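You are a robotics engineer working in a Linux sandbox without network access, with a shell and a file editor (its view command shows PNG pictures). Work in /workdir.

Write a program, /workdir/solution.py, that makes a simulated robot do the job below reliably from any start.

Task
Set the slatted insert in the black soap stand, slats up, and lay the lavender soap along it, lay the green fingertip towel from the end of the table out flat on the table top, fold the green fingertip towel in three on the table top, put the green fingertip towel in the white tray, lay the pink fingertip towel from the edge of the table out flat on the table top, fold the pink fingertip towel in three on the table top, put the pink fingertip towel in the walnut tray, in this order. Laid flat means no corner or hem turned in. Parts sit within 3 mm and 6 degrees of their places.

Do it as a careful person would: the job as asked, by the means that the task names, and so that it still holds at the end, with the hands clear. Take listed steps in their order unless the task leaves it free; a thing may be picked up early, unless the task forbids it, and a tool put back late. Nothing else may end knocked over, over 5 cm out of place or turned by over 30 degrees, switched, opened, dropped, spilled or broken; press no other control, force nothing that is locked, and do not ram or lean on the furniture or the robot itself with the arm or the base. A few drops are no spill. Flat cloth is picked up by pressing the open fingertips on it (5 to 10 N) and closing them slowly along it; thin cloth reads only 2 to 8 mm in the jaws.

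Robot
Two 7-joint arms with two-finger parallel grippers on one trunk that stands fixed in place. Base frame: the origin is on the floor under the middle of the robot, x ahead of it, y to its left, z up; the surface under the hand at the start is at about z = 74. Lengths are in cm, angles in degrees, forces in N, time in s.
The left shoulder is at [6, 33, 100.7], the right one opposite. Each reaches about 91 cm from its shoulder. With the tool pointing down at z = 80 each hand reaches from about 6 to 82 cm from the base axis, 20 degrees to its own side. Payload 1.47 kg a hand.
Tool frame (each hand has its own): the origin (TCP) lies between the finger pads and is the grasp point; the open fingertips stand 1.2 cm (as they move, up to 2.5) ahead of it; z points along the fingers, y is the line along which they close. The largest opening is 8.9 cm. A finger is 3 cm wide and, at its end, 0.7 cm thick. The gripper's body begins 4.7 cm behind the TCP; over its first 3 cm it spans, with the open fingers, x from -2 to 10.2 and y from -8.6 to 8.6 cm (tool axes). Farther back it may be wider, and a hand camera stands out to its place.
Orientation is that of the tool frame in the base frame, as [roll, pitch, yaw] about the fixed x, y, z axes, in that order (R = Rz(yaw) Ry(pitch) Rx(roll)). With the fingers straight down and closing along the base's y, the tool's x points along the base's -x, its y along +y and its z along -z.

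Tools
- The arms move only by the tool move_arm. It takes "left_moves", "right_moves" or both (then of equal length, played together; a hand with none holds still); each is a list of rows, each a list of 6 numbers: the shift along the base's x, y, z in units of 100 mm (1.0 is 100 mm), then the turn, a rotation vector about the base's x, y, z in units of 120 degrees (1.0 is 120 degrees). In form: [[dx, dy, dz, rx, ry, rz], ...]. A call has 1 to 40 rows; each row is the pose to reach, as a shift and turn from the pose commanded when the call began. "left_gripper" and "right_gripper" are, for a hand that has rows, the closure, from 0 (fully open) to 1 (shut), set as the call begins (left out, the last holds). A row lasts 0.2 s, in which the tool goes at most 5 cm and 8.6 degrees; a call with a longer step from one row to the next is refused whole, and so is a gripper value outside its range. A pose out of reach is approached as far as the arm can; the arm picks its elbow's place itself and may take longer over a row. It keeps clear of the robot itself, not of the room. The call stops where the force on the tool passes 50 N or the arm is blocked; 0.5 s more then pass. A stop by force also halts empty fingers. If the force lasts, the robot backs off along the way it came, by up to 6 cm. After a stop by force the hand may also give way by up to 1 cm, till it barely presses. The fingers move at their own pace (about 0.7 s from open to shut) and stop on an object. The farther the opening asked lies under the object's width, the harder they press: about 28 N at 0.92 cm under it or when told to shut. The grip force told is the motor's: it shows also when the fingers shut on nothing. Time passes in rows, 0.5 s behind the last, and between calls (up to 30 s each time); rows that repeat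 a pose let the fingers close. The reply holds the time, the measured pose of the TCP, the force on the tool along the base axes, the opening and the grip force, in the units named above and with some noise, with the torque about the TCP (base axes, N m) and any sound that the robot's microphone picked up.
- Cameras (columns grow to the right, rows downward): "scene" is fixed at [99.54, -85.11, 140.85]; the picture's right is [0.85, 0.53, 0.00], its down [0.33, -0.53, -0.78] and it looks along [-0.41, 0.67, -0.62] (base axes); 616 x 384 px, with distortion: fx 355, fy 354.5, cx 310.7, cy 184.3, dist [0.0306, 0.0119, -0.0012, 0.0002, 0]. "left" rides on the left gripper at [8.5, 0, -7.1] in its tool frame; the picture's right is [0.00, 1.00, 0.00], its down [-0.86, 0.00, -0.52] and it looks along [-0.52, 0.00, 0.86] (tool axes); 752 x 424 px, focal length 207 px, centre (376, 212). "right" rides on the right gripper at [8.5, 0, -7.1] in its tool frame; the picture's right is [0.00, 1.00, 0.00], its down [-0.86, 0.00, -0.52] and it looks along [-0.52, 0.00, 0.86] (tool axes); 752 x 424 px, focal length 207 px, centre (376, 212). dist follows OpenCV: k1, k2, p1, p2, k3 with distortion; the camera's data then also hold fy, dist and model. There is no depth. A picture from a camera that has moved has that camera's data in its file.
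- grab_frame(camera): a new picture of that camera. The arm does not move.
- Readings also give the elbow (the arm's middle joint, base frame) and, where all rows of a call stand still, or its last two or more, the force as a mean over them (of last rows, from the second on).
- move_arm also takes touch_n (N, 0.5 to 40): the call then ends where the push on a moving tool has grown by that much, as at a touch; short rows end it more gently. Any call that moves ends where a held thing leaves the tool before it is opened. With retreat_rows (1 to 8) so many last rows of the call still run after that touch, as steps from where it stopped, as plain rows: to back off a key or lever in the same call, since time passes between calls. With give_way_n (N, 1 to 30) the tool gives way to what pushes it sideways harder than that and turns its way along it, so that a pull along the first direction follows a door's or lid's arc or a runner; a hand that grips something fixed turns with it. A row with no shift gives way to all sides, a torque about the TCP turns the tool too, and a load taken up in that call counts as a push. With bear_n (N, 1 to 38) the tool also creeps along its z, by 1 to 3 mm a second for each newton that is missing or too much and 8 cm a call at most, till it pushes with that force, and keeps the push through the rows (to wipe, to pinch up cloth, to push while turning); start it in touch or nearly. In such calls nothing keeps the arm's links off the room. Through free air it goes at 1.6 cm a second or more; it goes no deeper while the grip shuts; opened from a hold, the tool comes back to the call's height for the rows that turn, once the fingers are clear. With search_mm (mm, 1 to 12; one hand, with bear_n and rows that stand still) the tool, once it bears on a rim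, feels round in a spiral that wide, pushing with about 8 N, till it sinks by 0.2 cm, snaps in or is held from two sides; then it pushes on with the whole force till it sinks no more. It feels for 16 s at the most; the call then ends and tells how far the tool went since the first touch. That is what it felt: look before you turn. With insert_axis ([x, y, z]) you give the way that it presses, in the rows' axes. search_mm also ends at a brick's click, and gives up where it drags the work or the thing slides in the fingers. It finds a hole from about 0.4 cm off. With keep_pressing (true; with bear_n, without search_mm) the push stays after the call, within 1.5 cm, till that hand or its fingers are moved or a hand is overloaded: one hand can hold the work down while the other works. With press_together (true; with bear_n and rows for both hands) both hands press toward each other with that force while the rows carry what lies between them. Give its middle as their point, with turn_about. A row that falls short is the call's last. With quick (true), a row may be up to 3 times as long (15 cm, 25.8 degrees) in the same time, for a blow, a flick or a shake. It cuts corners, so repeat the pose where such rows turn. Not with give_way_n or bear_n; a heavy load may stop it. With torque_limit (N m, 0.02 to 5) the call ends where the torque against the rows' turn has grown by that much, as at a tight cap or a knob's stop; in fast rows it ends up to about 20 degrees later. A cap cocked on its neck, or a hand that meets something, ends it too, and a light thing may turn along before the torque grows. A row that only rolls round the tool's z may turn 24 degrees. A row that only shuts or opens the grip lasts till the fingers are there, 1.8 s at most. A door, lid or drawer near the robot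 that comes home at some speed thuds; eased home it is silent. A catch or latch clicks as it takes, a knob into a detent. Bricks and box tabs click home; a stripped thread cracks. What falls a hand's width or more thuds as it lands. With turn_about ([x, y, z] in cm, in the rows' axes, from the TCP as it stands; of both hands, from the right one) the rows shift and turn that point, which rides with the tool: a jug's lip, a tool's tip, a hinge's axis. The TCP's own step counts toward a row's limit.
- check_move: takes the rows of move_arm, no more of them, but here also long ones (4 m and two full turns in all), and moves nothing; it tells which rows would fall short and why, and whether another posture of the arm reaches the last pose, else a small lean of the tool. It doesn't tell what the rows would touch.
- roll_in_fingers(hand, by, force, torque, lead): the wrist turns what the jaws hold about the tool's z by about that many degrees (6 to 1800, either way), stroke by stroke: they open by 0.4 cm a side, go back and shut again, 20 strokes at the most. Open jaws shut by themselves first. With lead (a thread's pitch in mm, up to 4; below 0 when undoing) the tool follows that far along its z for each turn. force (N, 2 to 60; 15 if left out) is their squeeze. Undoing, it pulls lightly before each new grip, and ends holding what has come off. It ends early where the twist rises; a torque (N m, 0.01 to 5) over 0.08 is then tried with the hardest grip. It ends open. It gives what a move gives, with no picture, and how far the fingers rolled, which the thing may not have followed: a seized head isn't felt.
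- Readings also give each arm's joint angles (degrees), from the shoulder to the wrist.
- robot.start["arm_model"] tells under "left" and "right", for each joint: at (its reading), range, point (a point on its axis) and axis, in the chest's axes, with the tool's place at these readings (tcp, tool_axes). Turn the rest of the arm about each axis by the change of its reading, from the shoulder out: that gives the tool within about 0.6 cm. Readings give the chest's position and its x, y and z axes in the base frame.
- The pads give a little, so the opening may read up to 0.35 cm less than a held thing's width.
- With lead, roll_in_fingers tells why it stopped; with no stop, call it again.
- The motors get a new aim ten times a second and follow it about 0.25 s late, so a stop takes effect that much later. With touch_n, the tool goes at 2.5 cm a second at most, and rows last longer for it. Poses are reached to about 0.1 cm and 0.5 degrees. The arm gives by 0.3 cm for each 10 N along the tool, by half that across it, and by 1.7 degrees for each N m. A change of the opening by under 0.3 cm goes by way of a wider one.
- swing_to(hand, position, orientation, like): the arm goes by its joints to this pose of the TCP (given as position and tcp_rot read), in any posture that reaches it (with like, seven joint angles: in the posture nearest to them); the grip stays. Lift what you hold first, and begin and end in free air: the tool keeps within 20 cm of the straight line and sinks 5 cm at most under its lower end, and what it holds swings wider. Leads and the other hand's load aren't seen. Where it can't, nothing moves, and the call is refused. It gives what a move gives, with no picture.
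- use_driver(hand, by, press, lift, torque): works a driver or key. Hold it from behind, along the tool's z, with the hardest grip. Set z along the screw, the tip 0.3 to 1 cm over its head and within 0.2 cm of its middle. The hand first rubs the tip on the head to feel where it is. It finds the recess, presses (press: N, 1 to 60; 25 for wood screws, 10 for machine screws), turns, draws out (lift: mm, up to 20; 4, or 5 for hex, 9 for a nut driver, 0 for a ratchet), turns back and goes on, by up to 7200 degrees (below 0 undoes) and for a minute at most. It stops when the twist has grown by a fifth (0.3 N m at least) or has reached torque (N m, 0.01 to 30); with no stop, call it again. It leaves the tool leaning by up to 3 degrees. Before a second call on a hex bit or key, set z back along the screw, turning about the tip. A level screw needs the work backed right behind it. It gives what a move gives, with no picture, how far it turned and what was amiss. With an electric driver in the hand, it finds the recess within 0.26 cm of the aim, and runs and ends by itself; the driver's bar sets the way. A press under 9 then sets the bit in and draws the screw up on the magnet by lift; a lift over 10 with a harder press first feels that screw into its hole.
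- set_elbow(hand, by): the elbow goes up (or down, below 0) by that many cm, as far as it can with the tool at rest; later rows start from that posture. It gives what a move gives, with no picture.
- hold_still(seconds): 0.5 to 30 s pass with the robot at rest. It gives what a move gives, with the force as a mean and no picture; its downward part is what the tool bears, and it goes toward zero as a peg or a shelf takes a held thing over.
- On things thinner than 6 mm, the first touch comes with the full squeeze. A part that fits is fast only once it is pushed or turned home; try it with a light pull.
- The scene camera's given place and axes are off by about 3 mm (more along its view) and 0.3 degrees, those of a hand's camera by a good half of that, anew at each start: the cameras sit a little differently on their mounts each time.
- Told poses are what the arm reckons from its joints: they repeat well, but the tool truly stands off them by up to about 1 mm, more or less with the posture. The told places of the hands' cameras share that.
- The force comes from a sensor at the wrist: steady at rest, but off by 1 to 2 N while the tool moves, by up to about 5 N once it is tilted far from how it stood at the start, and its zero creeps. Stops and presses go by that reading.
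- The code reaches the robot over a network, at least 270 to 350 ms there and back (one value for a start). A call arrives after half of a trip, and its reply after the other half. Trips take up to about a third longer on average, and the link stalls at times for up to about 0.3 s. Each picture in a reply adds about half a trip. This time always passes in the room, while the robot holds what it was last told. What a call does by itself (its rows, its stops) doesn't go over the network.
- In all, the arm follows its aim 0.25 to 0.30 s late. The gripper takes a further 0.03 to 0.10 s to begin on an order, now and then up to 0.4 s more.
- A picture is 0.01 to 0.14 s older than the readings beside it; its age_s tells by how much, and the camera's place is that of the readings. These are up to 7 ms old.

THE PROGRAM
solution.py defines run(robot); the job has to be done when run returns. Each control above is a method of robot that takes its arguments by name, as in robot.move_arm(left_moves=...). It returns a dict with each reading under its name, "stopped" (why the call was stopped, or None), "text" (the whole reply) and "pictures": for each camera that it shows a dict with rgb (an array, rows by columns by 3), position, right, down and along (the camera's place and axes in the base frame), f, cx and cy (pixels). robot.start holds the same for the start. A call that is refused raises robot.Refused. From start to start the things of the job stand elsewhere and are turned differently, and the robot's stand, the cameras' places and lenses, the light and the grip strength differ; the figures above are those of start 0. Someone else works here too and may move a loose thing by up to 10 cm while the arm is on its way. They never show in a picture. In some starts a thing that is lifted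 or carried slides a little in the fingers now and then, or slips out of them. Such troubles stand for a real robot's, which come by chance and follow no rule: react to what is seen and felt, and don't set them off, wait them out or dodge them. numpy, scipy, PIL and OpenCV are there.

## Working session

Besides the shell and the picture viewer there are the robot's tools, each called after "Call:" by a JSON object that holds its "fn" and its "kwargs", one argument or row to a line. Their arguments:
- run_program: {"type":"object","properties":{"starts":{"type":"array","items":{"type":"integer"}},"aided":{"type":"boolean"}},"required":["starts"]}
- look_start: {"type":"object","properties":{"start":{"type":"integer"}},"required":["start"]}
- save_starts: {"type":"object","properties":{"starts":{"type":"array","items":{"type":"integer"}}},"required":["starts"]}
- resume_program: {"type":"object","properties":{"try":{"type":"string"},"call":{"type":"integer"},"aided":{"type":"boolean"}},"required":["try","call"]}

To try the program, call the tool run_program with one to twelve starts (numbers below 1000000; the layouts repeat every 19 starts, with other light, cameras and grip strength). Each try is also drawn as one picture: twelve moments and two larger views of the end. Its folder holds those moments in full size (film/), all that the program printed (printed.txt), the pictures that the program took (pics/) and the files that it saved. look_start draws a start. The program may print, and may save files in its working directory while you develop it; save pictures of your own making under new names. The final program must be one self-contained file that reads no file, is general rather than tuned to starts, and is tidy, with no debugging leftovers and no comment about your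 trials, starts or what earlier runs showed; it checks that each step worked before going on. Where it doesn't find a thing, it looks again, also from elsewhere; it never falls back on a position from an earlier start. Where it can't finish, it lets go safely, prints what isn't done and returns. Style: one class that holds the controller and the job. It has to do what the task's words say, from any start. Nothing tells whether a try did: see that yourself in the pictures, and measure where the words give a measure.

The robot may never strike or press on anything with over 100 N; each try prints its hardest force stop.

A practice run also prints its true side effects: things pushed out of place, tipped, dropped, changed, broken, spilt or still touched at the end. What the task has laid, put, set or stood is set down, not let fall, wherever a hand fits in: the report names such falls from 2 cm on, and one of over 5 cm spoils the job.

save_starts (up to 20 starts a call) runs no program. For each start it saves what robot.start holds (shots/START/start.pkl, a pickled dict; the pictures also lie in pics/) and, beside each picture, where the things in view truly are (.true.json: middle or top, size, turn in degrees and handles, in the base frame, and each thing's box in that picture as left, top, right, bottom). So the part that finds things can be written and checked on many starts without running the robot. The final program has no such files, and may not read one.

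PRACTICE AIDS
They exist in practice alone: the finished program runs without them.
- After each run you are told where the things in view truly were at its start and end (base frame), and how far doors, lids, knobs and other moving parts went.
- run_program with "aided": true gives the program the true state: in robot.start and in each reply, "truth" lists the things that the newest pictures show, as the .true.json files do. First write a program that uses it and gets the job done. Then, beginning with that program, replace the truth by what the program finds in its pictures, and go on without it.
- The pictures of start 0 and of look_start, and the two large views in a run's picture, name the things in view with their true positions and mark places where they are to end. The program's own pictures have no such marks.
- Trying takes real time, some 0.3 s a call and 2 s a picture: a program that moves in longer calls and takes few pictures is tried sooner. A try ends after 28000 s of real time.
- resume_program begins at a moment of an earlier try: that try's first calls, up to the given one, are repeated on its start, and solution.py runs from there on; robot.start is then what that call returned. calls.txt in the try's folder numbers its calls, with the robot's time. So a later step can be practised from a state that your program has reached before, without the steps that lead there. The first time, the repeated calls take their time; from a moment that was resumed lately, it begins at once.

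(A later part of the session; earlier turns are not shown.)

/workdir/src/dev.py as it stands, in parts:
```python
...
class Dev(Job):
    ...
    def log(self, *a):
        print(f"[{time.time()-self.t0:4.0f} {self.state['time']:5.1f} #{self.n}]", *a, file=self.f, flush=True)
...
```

View /workdir/view/a.png

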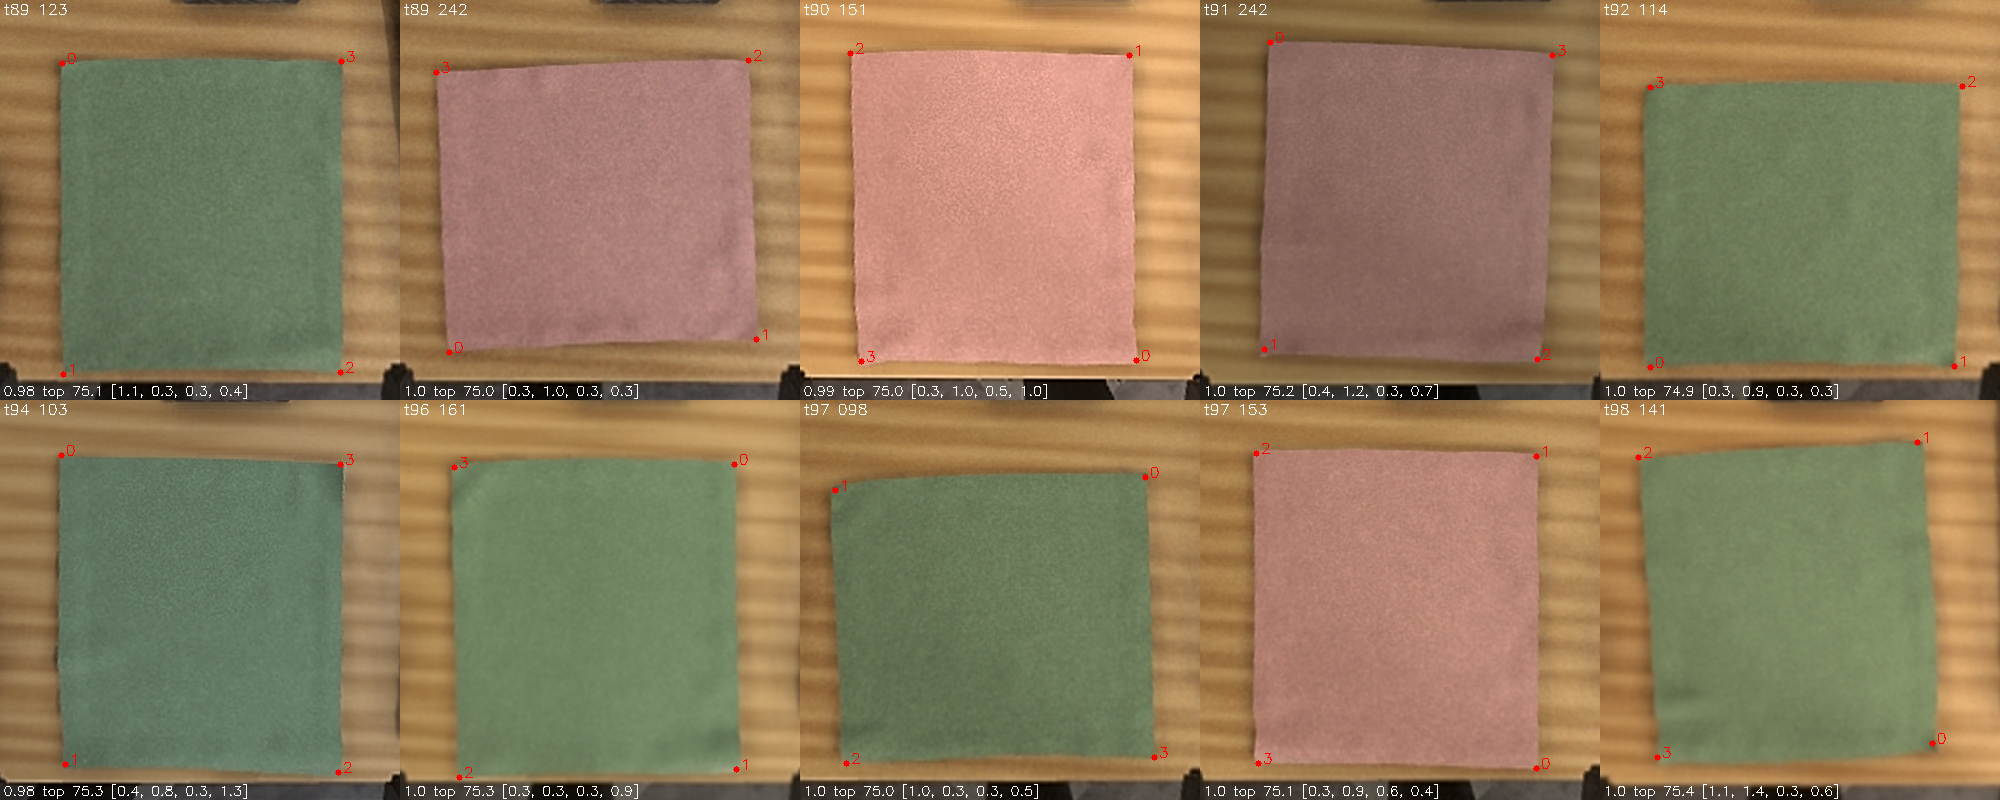

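```bash
cd /workdir && python3 - <<'E'
import glob,re,numpy as np
for d in sorted(glob.glob('/workdir/runs/027_*')):
    L=open(d+'/log.txt').read().split('\n')
    for i,l in enumerate(L):
        if 'in tray?' in l:
            n=L[i+2]; c=np.array(eval(re.search(r'\[\[.*\]\]',n)[0])); c=c[np.argsort(c[:,0])]
            s=np.array(re.search(r'\[([^\]]*)\] ([\d.]+)$',L[i+1])[1].split(),float); a=float(L[i+1].split()[-1])
            print(d[-2:],l.split('in tray?')[1],sorted(s),a,'fill',round(a*810/s.prod(),2),n.split('NEAT')[1].split('[')[0],'sep',np.round([abs(c[0,1]-c[1,1]),abs(c[2,1]-c[3,1])],1).tolist(),'skew',np.round([c[1,0]-c[0,0],c[3,0]-c[2,0]],1).tolist(),'mid',round(c[:,0].mean(),1))
E
```

```text
88  1.37 0.03 -1.49 [np.float64(9.7), np.float64(30.0)] 0.33 fill 0.92  green 7.6 30.0 True  sep [6.7, 8.8] skew [0.9, 0.1] mid -0.9
88  1.05 0.02 -1.19 [np.float64(9.5), np.float64(30.9)] 0.33 fill 0.91  pink 8.6 30.0 True  sep [8.5, 8.7] skew [1.7, 0.9] mid 0.4
89  1.38 0.08 -0.7 [np.float64(11.5), np.float64(27.9)] 0.34 fill 0.86  green 8.6 27.0 True  sep [6.1, 9.9] skew [2.6, 0.5] mid -0.9
89  0.89 0.07 -1.54 [np.float64(11.0), np.float64(29.3)] 0.32 fill 0.8  pink 7.6 30.0 False  sep [7.0, 11.3] skew [0.8, 3.8] mid -0.8
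89  0.89 0.05 -1.25 [np.float64(10.3), np.float64(30.5)] 0.33 fill 0.85  pink 8.6 30.0 True  sep [4.7, 9.8] skew [1.9, 0.6] mid 0.4
90  1.55 0.05 -1.85 [np.float64(9.5), np.float64(29.7)] 0.33 fill 0.95  green 7.6 30.0 True  sep [8.8, 8.9] skew [0.7, 0.8] mid -0.4
90  1.02 0.01 -1.97 [np.float64(9.9), np.float64(26.8)] 0.31 fill 0.95  pink 8.6 27.0 True  sep [8.6, 9.6] skew [1.9, 0.4] mid 0.4
91  1.25 0.32 -0.98 [np.float64(11.3), np.float64(27.3)] 0.34 fill 0.89  green 7.6 27.0 True  sep [11.0, 9.2] skew [0.8, 0.1] mid -0.9
91  0.95 0.03 -1.73 [np.float64(10.3), np.float64(27.4)] 0.32 fill 0.92  pink 8.6 27.0 True  sep [7.6, 9.4] skew [2.0, 1.4] mid 0.4
92  1.26 0.02 -0.66 [np.float64(10.5), np.float64(31.3)] 0.35 fill 0.86  green 8.6 30.0 True  sep [5.5, 9.3] skew [2.1, 1.1] mid -0.1
92  1.0 0.05 -1.97 [np.float64(9.5), np.float64(29.9)] 0.32 fill 0.91  pink 7.6 30.0 True  sep [6.5, 8.4] skew [0.8, 0.4] mid 0.1
93  1.43 0.24 -1.09 [np.float64(9.7), np.float64(30.1)] 0.33 fill 0.92  green 7.6 30.0 True  sep [7.2, 8.4] skew [1.3, 1.0] mid -1.1
93  1.02 0.01 -2.15 [np.float64(9.4), np.float64(29.8)] 0.32 fill 0.93  pink 8.6 30.0 True  sep [9.0, 8.4] skew [1.3, 0.6] mid -0.0
94  1.39 0.03 -0.64 [np.float64(11.9), np.float64(27.6)] 0.35 fill 0.86  green 7.6 27.0 True  sep [5.7, 9.4] skew [1.4, 1.1] mid -0.3
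94  1.0 0.04 -1.53 [np.float64(10.4), np.float64(27.0)] 0.32 fill 0.92  pink 8.6 27.0 True  sep [8.3, 9.5] skew [1.4, 0.1] mid -0.1
95  1.39 0.28 -0.22 [np.float64(13.7), np.float64(31.8)] 0.39 fill 0.73  green 8.6 30.0 False  sep [1.9, 9.2] skew [2.7, 4.8] mid -1.2
95  1.4 0.25 -0.27 [np.float64(10.7), np.float64(30.1)] 0.35 fill 0.88  green 7.6 30.0 True  sep [5.8, 8.9] skew [0.3, 0.8] mid -0.7
95  1.04 0.01 -2.24 [np.float64(9.1), np.float64(29.7)] 0.31 fill 0.93  pink 8.6 30.0 True  sep [7.7, 8.7] skew [1.2, 0.4] mid -0.2
96  1.26 0.32 -0.95 [np.float64(10.9), np.float64(27.2)] 0.33 fill 0.9  green 7.6 27.0 True  sep [7.7, 9.9] skew [1.2, 0.4] mid -0.8
96  0.96 0.03 -0.73 [np.float64(11.7), np.float64(27.4)] 0.34 fill 0.86  pink 8.6 27.0 True  sep [6.2, 11.6] skew [1.1, 1.9] mid -0.5
97  1.29 0.31 -1.37 [np.float64(10.1), np.float64(30.2)] 0.35 fill 0.93  green 7.6 30.0 True  sep [6.9, 8.3] skew [0.1, 0.9] mid -0.4
97  0.95 0.05 -1.43 [np.float64(10.5), np.float64(27.9)] 0.32 fill 0.88  pink 8.6 27.0 True  sep [7.9, 9.9] skew [2.0, 1.0] mid 0.2
98  1.23 0.36 -1.36 [np.float64(11.0), np.float64(27.1)] 0.33 fill 0.9  green 7.6 27.0 True  sep [9.6, 9.4] skew [1.6, 0.2] mid -0.0
98  0.95 0.06 -1.11 [np.float64(10.9), np.float64(27.5)] 0.35 fill 0.95  pink 8.6 27.0 True  sep [6.5, 10.2] skew [1.2, 0.4] mid 0.8
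99  1.4 0.06 -0.2 [np.float64(10.7), np.float64(30.8)] 0.35 fill 0.86  green 8.6 30.0 True  sep [4.6, 9.6] skew [1.4, 0.6] mid 0.7
99  1.02 0.02 -0.79 [np.float64(11.2), np.float64(27.1)] 0.34 fill 0.91  pink 7.6 27.0 True  sep [5.9, 9.6] skew [1.6, 0.3] mid 0.0
```

```bash
cd /workdir && wc -l src/*.py && cat tools/build.py && cat src/a_base.py
```

```text
   223 src/a_base.py
   176 src/b_eye.py
   161 src/c_parts.py
   937 src/core.py
   379 src/core_old.py
   241 src/d_cloth.py
    62 src/dev.py
   136 src/e_fold.py
    84 src/eye.py
  2399 total
import sys,pickle,glob
sig={s:(lambda d:d['left_position']+d['right_position'])(pickle.load(open(f'/workdir/shots/{s}/start.pkl','rb'))) for s in range(19)}
core=''.join(open(f).read() for f in sorted(glob.glob('/workdir/src/[a-f]_*.py')))
open('/workdir/src/core.py','w').write(core)
if sys.argv[1]=='final':
    text=''.join(l for l in core.splitlines(True) if '# DEV' not in l)
else:
    text=core.split('\ndef run(robot)')[0]+open('/workdir/src/dev.py').read().replace('{SIGS}',repr(sig))+open(sys.argv[1]).read()
open('/workdir/solution.py','w').write(text)
compile(text,'solution.py','exec')
"""Sets up the soap stand, then lays out, folds and puts away the two fingertip towels."""
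import contextlib
import itertools

import cv2
import numpy as np
from scipy import ndimage
from scipy.spatial.transform import Rotation

HANDS = ("left", "right")
SIDE = {"left": 1, "right": -1}
SHOULDER = {"left": np.array([6.0, 33.0, 100.7]), "right": np.array([6.0, -33.0, 100.7])}
TABLE = 74.0      # height of the table top
TIP = 2.45        # the shut fingertips stand this far ahead of the TCP
JAWS = 8.88       # largest opening
REACH = 63.0      # largest stretch of an arm, see Job.stretch_of
LONG, SHORT = 30.0, 27.0    # sides of a towel

# Length, width, height and the radius of the edges.
SHAPE = {"stand": (11.6, 7.1, 1.8, 0.3), "insert": (10.0, 5.6, 1.7, 0.05), "soap": (6.8, 4.2, 2.2, 0.6),
         "walnut tray": (34.5, 14.5, 2.6, 0.3), "white tray": (34.5, 14.5, 2.6, 0.3)}
# Height of a part's foot in the stand, and of the fingertips over its foot when it is gripped.
SEAT = {"insert": 1.0, "soap": 2.7}
GRIP = {"insert": 0.7, "soap": 0.45}
# Tints (log R/G, log B/G, log G) against the wood of the table, and how far they spread.
TINT = {"stand": ((-0.19, 0.36, -0.65), (0.1, 0.18, 0.6)), "soap": ((-0.09, 0.62, 0.08), (0.09, 0.16, 0.4)),
        "walnut tray": ((0.04, 0.22, -0.55), (0.2, 0.12, 0.27)), "white tray": ((-0.22, 0.39, 0.55), (0.1, 0.18, 0.45))}
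CLOTH = {"green": np.array([-0.38, 0.15, -0.22]), "pink": np.array([0.04, 0.33, 0.05])}
TRAY = {"green": "white tray", "pink": "walnut tray"}
# Places (x, y) and pitch of the left and the right hand for a look over the whole table.
VIEWPOINTS = (((50, 20, 25), (47, -30, 10)), ((44, 12, 10), (52, -42, 25)), ((54, 0, 25), (45, -55, 10)))


def unit(v):
    return np.asarray(v, float) / max(np.linalg.norm(v), 1e-9)


def distance(a, b):
    return np.linalg.norm(np.asarray(a)[..., :2] - np.asarray(b)[..., :2], axis=-1)


def heading(v):
    return np.degrees(np.arctan2(v[1], v[0]))


def direction(angle):
    return np.array([np.cos(np.radians(angle)), np.sin(np.radians(angle))])


def wrap(angle, period=360.0):
    return (angle + period / 2) % period - period / 2


def turn(axis, angle):
    return Rotation.from_rotvec(np.radians(angle) * np.asarray(axis, float)).as_matrix()


def box_corners(place, length, width):
    along, across = length / 2 * direction(place[2]), width / 2 * direction(place[2] + 90)
    return place[:2] + np.array([along - across, along + across, across - along, -along - across])


def outside(points, place, length, width):
    """How far the points lie outside a rectangle; below zero inside it."""
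    offset = points - place[:2]
    return np.maximum(np.abs(offset @ direction(place[2])) - length / 2, np.abs(offset @ direction(place[2] + 90)) - width / 2)


class Job:
    """The controller and the job.

    A pose is (x, y, height of the fingertips over the table, yaw, pitch, roll); a place is (x, y, heading).
    """

    def __init__(self, robot):
        self.robot = robot
        self.state = robot.start
        self.stance = {h: np.array([SIDE[h] * 180.0, 0, 0]) for h in HANDS}    # yaw, pitch and roll, with whole turns kept
        self.holding = set()
        self.places = {}
        self.bounds = None     # near edge, right end and left end of the table
        self.middle = None     # middle of the free part of the table
        self.shading = None    # x, y and brightness of points on the towel seen last

    # ------------------------------------------------------------------ moving

    def call(self, name, **args):
        reply = getattr(self.robot, name)(**args)
        if "left_position" in reply:
            self.state = reply
        return reply

    def frame(self, hand):
        return (np.array(self.state[hand + "_position"], float),
                Rotation.from_euler("xyz", self.state[hand + "_tcp_rot"], degrees=True).as_matrix())

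    def pose(self, hand):
        position, axes = self.frame(hand)
        return np.r_[position + TIP * axes[:, 2] - [0, 0, TABLE], self.stance[hand]]

    def gap(self, hand):
        return self.state[hand + "_finger_gap"]

    @staticmethod
    def axes_of(pose):
        return Rotation.from_euler("ZYX", np.r_[pose[3:], 0][:3], degrees=True).as_matrix() @ np.diag([-1.0, 1, -1])

    @staticmethod
    def stretch_of(hand, pose, axes):
        """How far the shoulder is from the wrist's bend when the fingertips are at this pose."""
        arm = np.add(pose[:3], [0, 0, TABLE]) - (24.7 + TIP) * axes[:, 2] - SHOULDER[hand]
        along = arm @ axes[:, 2]
        return np.hypot(along, np.sqrt(max(arm @ arm - along ** 2, 0)) - 7.6)

    def tool_frame(self, hand, pose):
        """The TCP and the tool's axes for a pose; the tool leans outward as far as the reach needs."""
        tip, axes = pose[:3] + [0, 0, TABLE], self.axes_of(pose)
        if self.stretch_of(hand, pose, axes) > REACH:
            across = unit(np.cross(tip - SHOULDER[hand], [0, 0, 1]))
            low, high = 0.0, 50.0
            for _ in range(10):
                lean = (low + high) / 2
                low, high = (lean, high) if self.stretch_of(hand, pose, turn(across, lean) @ axes) > REACH else (low, lean)
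            axes = turn(across, high) @ axes
        return tip - TIP * axes[:, 2], axes

    def rows_for(self, routes, speed):
        """Cuts routes into rows: for each row and hand the TCP, the tool's axes and the stance."""
        last = {h: self.pose(h) for h in routes}
        before = {h: self.frame(h) for h in routes}
        rows = []
        for leg in zip(*routes.values()):
            goal = {h: np.r_[point, last[h][len(point):]] for h, point in zip(routes, leg)}
            steps = int(max(max(np.linalg.norm((goal[h] - last[h])[:3]) / (0.2 * speed),
                                np.linalg.norm((goal[h] - last[h])[3:]) / 8.3) for h in routes)) + 1
            for share in np.arange(1, steps + 1) / steps:
                pose = {h: last[h] + share * (goal[h] - last[h]) for h in routes}
                after = {h: self.tool_frame(h, pose[h]) for h in routes}
                shift = {h: after[h][0] - before[h][0] for h in routes}
                spin = {h: Rotation.from_matrix(after[h][1] @ before[h][1].T).as_rotvec(degrees=True) for h in routes}
                parts = int(max(max(np.linalg.norm(shift[h]) / 4.95, np.linalg.norm(spin[h]) / 8.5) for h in routes)) + 1
                rows += [{h: (before[h][0] + part * shift[h], turn(spin[h], part) @ before[h][1], pose[h][3:]) for h in routes}
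                         for part in np.arange(1, parts + 1) / parts]
                before = after
            last = goal
        return rows

    def move(self, routes, speed=24.0, opening=None, **options):
        """Moves the hands together through their poses (what a pose leaves out stays). True if they got there."""
        rows = self.rows_for(routes, speed)
        origin = {h: self.frame(h) for h in routes}
        for first in range(0, len(rows), 40):
            batch, args = rows[first:first + 40], dict(options)
            for h in routes:
                args[h + "_moves"] = [((row[h][0] - origin[h][0]) / 10).tolist()
                                      + (Rotation.from_matrix(row[h][1] @ origin[h][1].T).as_rotvec(degrees=True) / 120).tolist()
                                      for row in batch]
                if opening is not None and h not in self.holding:
                    args[h + "_gripper"] = float(np.clip(1 - opening / JAWS, 0, 1))
            reply = self.call("move_arm", **args)
            origin = batch[-1]
            short = reply["stopped"] or "approached as far" in reply["text"]
            if short:
                origin = min(batch, key=lambda row: sum(np.linalg.norm(row[h][0] - self.frame(h)[0])
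                                                        + 10 * np.linalg.norm(row[h][1] - self.frame(h)[1]) for h in routes))
            self.stance.update({h: origin[h][2] for h in routes})
            if short:
                return False
        return True

    def jaws(self, hands, opening, rows=3, **options):
        for h in hands:
            options[h + "_moves"] = [[0.0] * 6] * rows
            if opening is not None:
                options[h + "_gripper"] = float(np.clip(1 - opening / JAWS, 0, 1))
        self.call("move_arm", **options)

    def release(self, hands, opening):
        self.jaws(hands, opening)
        self.holding -= set(hands)

    def travel(self, goals, opening=None, clear=10.0):
        """Takes hands to their goals by way of a clear height; other empty hands go out of the way."""
        goals = {h: goals.get(h) or self.parked(h) for h in HANDS if h in goals or h not in self.holding}
        for attempt in range(2):
            wound_up = (any(abs(self.state[h + "_joint angles"][2]) > 60 for h in HANDS)
                        or self.bounds and self.state["left_elbow"][1] > max(self.bounds[2] + 8, 38))
            if (attempt or wound_up) and not self.holding:
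                self.take_posture()
            routes = {}
            for h, goal in goals.items():
                now = self.pose(h)
                rise = max(now[2], clear) if distance(now, goal) > 3 else now[2]
                routes[h] = [[*now[:2], rise], [*goal[:2], max(goal[2], min(rise, clear)), *np.r_[goal[3:], 0, 0][:3]], goal]
            if self.move(routes, opening=opening):
                return True
            if self.holding:
                break
        return False

    def least_x(self, hand):
        """How far ahead a raised hand keeps, or its elbow would swing out past the table's end, where a wall may be."""
        return max(42, 72 - self.bounds[2]) if hand == "left" else 34

    def parked(self, hand):
        return [max(42, self.least_x(hand)), np.clip(self.middle[1] + SIDE[hand] * 38, -60, self.bounds[2] - 3), 25, SIDE[hand] * 180, 0]

    @staticmethod
    def yaw_for(hand, closing, near=205):
        """The yaw at which the jaws close along this heading."""
        near *= SIDE[hand]
        return near + wrap(closing - 90 - near, 180)

    def take_posture(self):
        """Brings both arms into an elbow-up posture with the wrists mid-range."""
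        for h in sorted(HANDS, key=lambda h: SIDE[h] * self.pose(h)[1]):
            rise = 18 - self.pose(h)[2]
            if rise > 1:
                self.call("move_arm", **{h + "_moves": [[0, 0, rise * k / 50, 0, 0, 0] for k in range(1, 6)]})
            with contextlib.suppress(self.robot.Refused):
                self.call("swing_to", hand=h, position=[44.0, SIDE[h] * 22.0, 104.0], orientation=[180.0, 0.0, 0.0],
                          like=[16, -18, 0, 125, 0, 73, 16])
                self.stance[h] = np.array([SIDE[h] * 180.0, 0, 0])
```

```bash
cd /workdir && cat src/b_eye.py
```

```text
    # ------------------------------------------------------------------ seeing

    def picture(self, hand):
        return dict(self.call("grab_frame", camera=hand)["pictures"][hand], gap=self.gap(hand))

    @staticmethod
    def project(picture, points):
        rays = np.asarray(points, float) - picture["position"]
        depth = np.maximum(rays @ picture["along"], 1e-3)
        x, y = rays @ picture["right"] / depth, rays @ picture["down"] / depth
        if "dist" in picture:
            k1, k2, p1, p2, k3 = picture["dist"]
            r = x * x + y * y
            gain = 1 + r * (k1 + r * (k2 + r * k3))
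            x, y = x * gain + 2 * p1 * x * y + p2 * (r + 2 * x * x), y * gain + p1 * (r + 2 * y * y) + 2 * p2 * x * y
        pixels = [picture["cx"] - 0.5 + picture["f"] * x, picture["cy"] - 0.5 + picture.get("fy", picture["f"]) * y]
        return np.clip(np.stack(pixels, -1), -1e4, 1e4).astype(np.float32)

    def top_view(self, picture, centre, half, height, cell):
        """A map of the picture at one height: each cell's place and its tint against the wood (NaN where unseen)."""
        image = cv2.GaussianBlur(picture["rgb"].astype(np.float32), (0, 0), 0.7)
        rows, columns = np.indices(image.shape[:2])
        down, aside = (rows - picture["cy"]) / picture["f"], np.abs(columns - picture["cx"]) / picture["f"]
        inner = picture["gap"] / 24 - 0.03
        fingers = (down > 0.03 + picture["gap"] / 80) & (aside > inner) & (aside < inner + 0.1 + down)
        image[fingers | (down > 0.7)] = np.nan
        steps = np.arange(-half, half, cell)
        xy = np.stack(np.meshgrid(centre[0] + steps, centre[1] + steps, indexing="ij"), -1)
        pixels = self.project(picture, np.dstack([xy, np.full(xy.shape[:2], TABLE + height)]))
        log = np.log(cv2.remap(image, pixels, None, cv2.INTER_LINEAR, borderValue=[np.nan] * 3) + 4)
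        tint = np.stack([log[..., 0] - log[..., 1], log[..., 2] - log[..., 1], log[..., 1]], -1)
        wood = np.array([0.24, -0.42, 0.0])
        for radius in (0.2, 0.1):
            alike = (distance(tint, wood) < radius) & (tint[..., 2] > 3.8)
            wood = np.median(tint[alike], axis=0) if alike.any() else wood
        return xy, tint - wood

    def on_table(self, xy):
        near, right, left = self.bounds
        return (xy[..., 0] > near + 0.2) & (xy[..., 1] > right) & (xy[..., 1] < left - 0.2)

    def off(self, xy, thing):
        return outside(xy, self.places[thing], *SHAPE[thing][:2])

    def measure_table(self, pictures):
        found = []
        for picture in pictures:
            xy, tint = self.top_view(picture, (60, -25), 95, 0, 0.25)
            wood = ndimage.binary_opening((distance(tint, [0, 0]) < 0.17) & (tint[..., 2] > -0.8), iterations=2)
            labels = ndimage.label(wood)[0]
            wood = labels == np.argmax(np.bincount(labels[wood], minlength=1))
            near = np.percentile(xy[wood.argmax(0)[wood.any(0)], 0, 0], 12)
            found.append((near, *np.percentile(xy[wood][:, 1], [0.2, 99.8])))
        found = np.array(found)
        self.bounds = found[:, 0].mean(), found[:, 1].min(), found[:, 2].max()

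    def find(self, picture, thing, centre, half, foot=0.0):
        """Where a thing is roughly, and how clearly it shows: the insert by its slots, the others by their tint."""
        length, width, height, _ = SHAPE[thing]
        xy, tint = self.top_view(picture, centre, half, foot + 0.7 * height, 0.25)
        tint[..., 2] = np.maximum(tint[..., 2], -1.5 if thing == "insert" else -0.7)
        if thing == "insert":
            like = 2 * np.minimum(tint[..., 2], 0.3)
        else:
            like = np.clip(2.5 * np.exp(-0.5 * np.sum(((tint - TINT[thing][0]) / TINT[thing][1]) ** 2, -1)) - 0.45, 0, 1)
        like = np.float32(np.nan_to_num(like) * self.on_table(xy))
        steps = np.arange(-int(2.3 * length) - 9, int(2.3 * length) + 10) * 0.25
        grid = np.stack(np.meshgrid(steps, steps, indexing="ij"), -1)
        best = (0.0, np.r_[centre[:2], 0])
        for angle in range(-90, 90, 5):
            out, aside = outside(grid, np.array([0, 0, angle]), length, width), grid @ direction(angle + 90)
            masks = [(out < 0, (out > 0.3) & (out < 2))]
            if thing == "insert":
                masks = [((out < 0) & (np.abs(aside - slat) < 0.3), (out < 0) & (np.abs(aside - slot) < 0.25))
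                         for slot, slat in ((-1.57, -0.78), (0, -0.78), (0, 0.78), (1.57, 0.78))]
            score = np.min([cv2.filter2D(like, -1, more / more.sum() - less / less.sum(), borderType=cv2.BORDER_CONSTANT)
                            for more, less in masks], axis=0)
            k = np.unravel_index(np.argmax(score), score.shape)
            if score[k] > best[0]:
                best = (score[k], np.r_[xy[k], angle])
        return best

    @staticmethod
    def blocks(thing):
        """A thing's shape as convex point clouds: one rounded box, or the insert's four slats."""
        length, width, height, radius = SHAPE[thing]
        boxes = [(0, width, 0)]
        if thing == "insert":
            boxes = [(y, 0.9, 0.9) for y in np.linspace(0.45 - width / 2, width / 2 - 0.45, 4)]
        ball = radius * np.array([unit(v) for v in itertools.product(range(-2, 3), repeat=3)])
        cores = [itertools.product((radius - length / 2, length / 2 - radius), (y - w / 2 + radius, y + w / 2 - radius),
                                   (foot + radius, height - radius)) for y, w, foot in boxes]
        return [(np.array(list(core))[:, None] + ball).reshape(-1, 3) for core in cores]

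    def fit(self, picture, thing, place, foot=0.0, span=(1.2, 0.7, 9)):
        """Refines a place until the thing's outline lies on the picture's edges. Gives the edges' strength too."""
        rgb = picture["rgb"].astype(np.float32)
        colours = np.sqrt(rgb + 4) @ np.float32([[1, -1, 0], [0, -1, 1], [0.15, 0.15, 0.15]]).T
        if thing == "stand":    # its rim glints, so only the step from grey inside to wood outside counts
            colours = 0.05 * (rgb[..., 0] - rgb[..., 2])

        def pixels(points, places):
            c, s = direction(places[:, 2:3])
            return self.project(picture, np.stack([places[:, :1] + c * points[:, 0] - s * points[:, 1],
                                                   places[:, 1:2] + s * points[:, 0] + c * points[:, 1],
                                                   0 * c + points[:, 2] + TABLE + foot], -1))

        for blur, scale in ((1.6, 1), (0.8, 0.3), (0.8, 0.08)):
            points, normals = [], []
            for block in self.blocks(thing):
                seen = pixels(block, place[None])[0]
                hull = cv2.convexHull(seen, returnPoints=False)[:, 0]
                for a, b in zip(hull, np.roll(hull, -1)):
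                    count = min(round(distance(seen[a], seen[b]) / 3), 60)
                    points += [block[a] + (block[b] - block[a]) * (k + 0.5) / count for k in range(count)]
                    normals += [unit(seen[b] - seen[a])[::-1] * [1.5 * blur, -1.5 * blur]] * count
            trials = np.array(list(itertools.product(*(np.linspace(-1, 1, n) for n in (17, 13, 9))))) * span * scale
            places = place + trials @ turn([0, 0, 1], place[2]).T
            at, normals = pixels(np.array(points), places), np.float32(normals)
            image = cv2.GaussianBlur(colours, (0, 0), blur)
            jump = cv2.remap(image, at + normals, None, cv2.INTER_LINEAR) - cv2.remap(image, at - normals, None, cv2.INTER_LINEAR)
            score = np.sqrt(np.maximum(jump, 0) if thing == "stand" else np.linalg.norm(jump, axis=-1)).mean(1)
            place = places[np.argmax(score)]
        return score.max(), place

    def outline(self, picture, colour, centre, half=34, height=0.4):
        """The rim of a towel as an anticlockwise ring of points 0.25 cm apart, or None."""
        xy, tint = self.top_view(picture, centre, half, height, 0.1)
        own = CLOTH[colour]
        share = tint[..., :2] @ own[:2] / (own[:2] @ own[:2])
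        aside = np.abs(tint[..., :2] @ unit([-own[1], own[0]]))
        mask = ((share > 0.5) & (share < 1.6) & (aside < 0.15) & (tint[..., 2] > -1.4)
                & (tint[..., 0] + tint[..., 2] < own[0] + own[2] + 0.42) & self.on_table(xy))
        if colour == "pink":
            mask &= (self.off(xy, "walnut tray") > 3) | (tint @ [1, 1, 0.25] > 0.27)
        mask = cv2.morphologyEx(mask.astype(np.uint8), cv2.MORPH_OPEN, np.ones((5, 5), np.uint8))
        contour = max(cv2.findContours(mask, cv2.RETR_EXTERNAL, cv2.CHAIN_APPROX_NONE)[0], key=cv2.contourArea, default=None)
        if contour is None or cv2.contourArea(contour) < 6000:
            return None
        inner = cv2.erode(mask, np.ones((13, 13), np.uint8)) > 0
        self.shading = np.c_[xy[inner], cv2.blur(np.nan_to_num(tint[..., 2]), (7, 7))[inner]]
        ring = ndimage.gaussian_filter1d(xy[contour[:, 0, 1], contour[:, 0, 0]], 2, axis=0, mode="wrap")
        if cv2.contourArea(ring.astype(np.float32), oriented=True) < 0:
            ring = ring[::-1]
        run = np.r_[0, np.cumsum(distance(ring[1:], ring[:-1]))]
        return np.stack([np.interp(np.arange(0, run[-1], 0.25), run, ring[:, k]) for k in range(2)], -1)

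    def look_around(self, *things):
        """Finds things or towels from high over the table, from other viewpoints if need be."""
        missing = list(things)
        for spots in VIEWPOINTS:
            self.travel({h: [x, y, 38, SIDE[h] * 180, pitch] for h, (x, y, pitch) in zip(HANDS, spots)}, JAWS)
            pictures = [self.picture(h) for h in HANDS]
            if self.bounds is None:
                self.measure_table(pictures)
            for thing in list(missing):
                if thing in CLOTH:
                    rings = [self.outline(p, thing, (60, -10), 65, 1.0) for p in pictures if thing == "green" or "walnut tray" in self.places]
                    seen = [(self.area(ring) * 10, ring) for ring in rings if ring is not None]
                else:
                    seen = [self.find(p, thing, (60, -20), 62) for p in pictures]
                score, place = max(seen, key=lambda pair: pair[0], default=(0, None))
                self.log("look", thing, round(score, 2), place if thing in SHAPE else place is not None and place.mean(0))  # DEV
                if score > 0.55:
                    self.places[thing] = place
                    missing.remove(thing)
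            if not missing:
                return
        raise LookupError("cannot find: " + ", ".join(missing))

    def find_free_area(self, other=None):
        """The middle of the table's free part: between the trays and the other towel, before the stand."""
        right = max(box_corners(self.places[t], *SHAPE[t][:2])[:, 1].max() for t in ("walnut tray", "white tray"))
        left = self.places[other][:, 1].min() if other else self.bounds[2]
        self.middle = np.array([self.bounds[0] + 17.5, right + np.clip((left - right) / 2, 17.5, 21)])
```

```bash
cd /workdir && cat src/c_parts.py
```

```text
    # ------------------------------------------------------------------ the soap stand

    def approach_for(self, hand, place):
        """The least pitch at which a hand reaches a place with its jaws across it, and the heading of its fingers."""
        radial = heading(place[:2] - SHOULDER[hand][:2])
        head = radial + wrap(place[2] - radial, 180)
        for pitch in range(0, 34, 2):
            pose = [*place[:2], 1, 180 + head, pitch]
            if self.stretch_of(hand, pose, self.axes_of(pose)) < REACH - 0.4:
                return pitch, head
        return np.inf, head

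    def plan_for(self, part):
        """The hand and pitch to take a part with, and whether that grip will do at the stand too."""
        pitches = {h: [self.approach_for(h, self.places[t])[0] for t in (part, "stand")] for h in HANDS}
        nearest = sorted(HANDS, key=lambda h: distance(SHOULDER[h], self.places[part]))
        hand = min(nearest, key=lambda h: max(pitches[h]))
        if max(pitches[hand]) <= 12:
            return hand, max(pitches[hand]), True
        hand = min(nearest, key=lambda h: pitches[h][0])
        return hand, pitches[hand][0], False

    def over(self, hand, place, height, pitch):
        """The pose at which the lower corners of the pads are this high over the middle of a place."""
        head = self.approach_for(hand, place)[1]
        xy = place[:2] + min(0.035 * pitch, 0.7) * direction(head)
        return [*xy, height + 1.5 * np.sin(np.radians(pitch)), SIDE[hand] * 180 + head, pitch]

    def look_closely(self, hand, thing, pitch, back=0.0):
        """Hovers over a thing and measures it. Gives the picture, or None if the thing is no longer under the hand."""
        expected = self.places[thing]
        pose = self.over(hand, expected, 9, pitch)
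        self.travel({hand: [*(pose[:2] + back * direction(pose[3])), *pose[2:]]}, JAWS)
        picture = self.picture(hand)
        score, place = self.fit(picture, thing, expected)
        self.log("close", thing, round(score, 2), place, expected)  # DEV
        if thing != "stand" or score < 0.8:
            clear, rough = self.find(picture, thing, expected, 20)
            self.log("rough", thing, round(clear, 2), rough)  # DEV
            if clear < 0.4:
                self.look_around(thing)
                return None
            score, place = max((score, place), self.fit(picture, thing, rough), key=lambda pair: pair[0])
        self.places[thing] = place
        return picture if distance(place, expected) < 2 and abs(wrap(place[2] - expected[2], 180)) < 15 else None

    def inspect_stand(self, hand):
        """Measures the stand with the camera right above it, where errors of height and size cancel out."""
        for _ in range(4):
            picture = self.look_closely(hand, "stand", 13, back=6.6)
            if picture is not None:
                return picture
        raise LookupError("cannot find: stand")

    def seen_in_stand(self, picture, part):
        """Where a part lies in the stand, or None if it is not there."""
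        place = stand = self.places["stand"]
        if part == "soap":
            clear, rough = self.find(picture, part, stand, 12, SEAT[part])
            if clear < 0.5 or distance(rough, stand) > 3.5:
                return None
            place = np.r_[rough[:2], stand[2] + wrap(rough[2] - stand[2], 180)]
        score, place = self.fit(picture, part, place, SEAT[part], (1.5, 0.7, 9))
        self.log("in stand", part, round(score, 2), place - stand)  # DEV
        return place if score > 0.85 else None

    def slide_nearer(self, hand, part):
        """Draws a part that is too far to grip toward the robot, with the fingertips on its top."""
        place, top = self.places[part], SHAPE[part][2]
        radial = heading(place[:2] - SHOULDER[hand][:2])
        others = np.vstack([box_corners(self.places[t], *SHAPE[t][:2]) for t in SHAPE if t != part] + [self.places["green"]])
        goals = [place[:2] - 7 * direction(radial + swerve) for swerve in (0, 20, -20, 40, -40)]
        goal = max(goals, key=lambda xy: min(distance(others, xy).min(), 8))
        spot = place[:2] + 1.3 * direction(radial)
        self.travel({hand: [*spot, top + 2.5, SIDE[hand] * 180 + radial, 30]}, 2.5)
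        self.move({hand: [[*spot, top - 0.3]]}, speed=2, touch_n=3)
        self.jaws([hand], None, bear_n=5)
        self.move({hand: [[*(spot + goal - place[:2]), self.pose(hand)[2]]]}, speed=4, bear_n=5)
        self.places[part] = np.r_[goal, place[2]]

    def take_part(self, hand, part, pitch, foot, grip):
        width = SHAPE[part][1]
        self.move({hand: [self.over(hand, self.places[part], foot + SHAPE[part][2] + 1, pitch)]}, opening=width + 1.5)
        if self.move({hand: [self.over(hand, self.places[part], foot + grip, pitch)]}, speed=2.5, touch_n=6):
            self.jaws([hand], width - 1)
            if abs(self.gap(hand) - width) < 0.4:
                self.holding.add(hand)
                return True
            self.jaws([hand], width + 1.5)
        return False

    def set_down(self, hand, pose, above):
        """Lowers the held part until it rests. Gives how much higher that was than the pose."""
        self.move({hand: [[*pose[:2], self.pose(hand)[2], *pose[3:]], [*pose[:2], pose[2] + above]]}, speed=8)
        self.move({hand: [[*pose[:2], pose[2] - 0.7]]}, speed=1.2, touch_n=3)
        return self.pose(hand)[2] - pose[2]

    def carry_part(self, hand, part, place, pitch, grip):
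        pose = self.over(hand, place, 3.8 + grip, pitch)
        self.move({hand: [[*self.pose(hand)[:2], pose[2]], pose]}, speed=14)
        return self.gap(hand) > SHAPE[part][1] - 0.5

    def seat_part(self, hand, part, goal, pitch, grip):
        """Measures the part in the jaws over the stand and sets it in. The camera's own error cancels out."""
        score, held = self.fit(self.picture(hand), part, goal, 3.8, (1.8, 0.6, 6))
        self.log("held", round(score, 2), held - goal)  # DEV
        error = np.r_[(held - goal)[:2], 0]
        rest = self.set_down(hand, self.over(hand, goal - error, SEAT[part] + grip, pitch), 1.0)
        self.log("rest", rest)  # DEV
        return abs(rest) < 0.45

    def put_aside(self, hand, part, pitch, grip):
        other = self.places["soap" if part == "insert" else "insert"]
        spot = max((np.r_[self.middle + [2, y], 0] for y in (0, 9, -9)), key=lambda place: min(distance(place, other), 14))
        if self.carry_part(hand, part, spot, pitch, grip):
            self.set_down(hand, self.over(hand, spot, grip, pitch), 1.2)
        self.places[part] = spot

    def set_in_stand(self, part, slack=0.18):
        """Puts the insert into the stand, or the soap along the insert, and checks how it sits."""
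        offset, drift, placed = np.zeros(3), np.zeros(3), False
        for _ in range(14):
            if not placed:
                hand, pitch, direct = self.plan_for(part)
            self.log("plan", part, hand, pitch, direct)  # DEV
            if np.isinf(pitch):
                self.slide_nearer(hand, part)
                self.look_closely(hand, part, 25)
                continue
            lies = None
            if direct:
                picture = self.inspect_stand(hand)
                lies = self.seen_in_stand(picture, part)
                if part == "soap" and lies is None:
                    insert = self.seen_in_stand(picture, "insert")
                    if insert is None:
                        return False
                    offset = (insert - self.places["stand"]) / 2
            goal = self.places["stand"] + offset
            if lies is not None:
                self.places[part] = lies
                if distance(lies, [goal - offset, goal + offset]).max() < slack and abs(lies[2] - goal[2]) < 3 + 3 * slack:
                    return True
                if placed and distance(lies, goal) < 0.5:
                    drift[:2] += 0.6 * (lies - goal)[:2]
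                    slack += 0.04 * (slack < 0.25)
            placed = False
            if lies is None and (self.look_closely(hand, part, pitch) is None or self.plan_for(part)[0] != hand):
                continue
            grip, goal = GRIP[part] if direct else 0.2, goal - drift
            if self.take_part(hand, part, pitch, 0 if lies is None else SEAT[part], grip):
                if direct and self.carry_part(hand, part, goal, pitch, grip) and self.seat_part(hand, part, goal, pitch, grip):
                    self.places[part], placed = goal, True
                elif self.gap(hand) > SHAPE[part][1] - 0.5:
                    self.put_aside(hand, part, pitch, grip)
                self.release([hand], SHAPE[part][1] + 1.2)
            self.move({hand: [[*self.pose(hand)[:2], 9]]})
        return False

    def set_up_stand(self):
        return any(self.set_in_stand("insert") and self.set_in_stand("soap") for _ in range(3))
```

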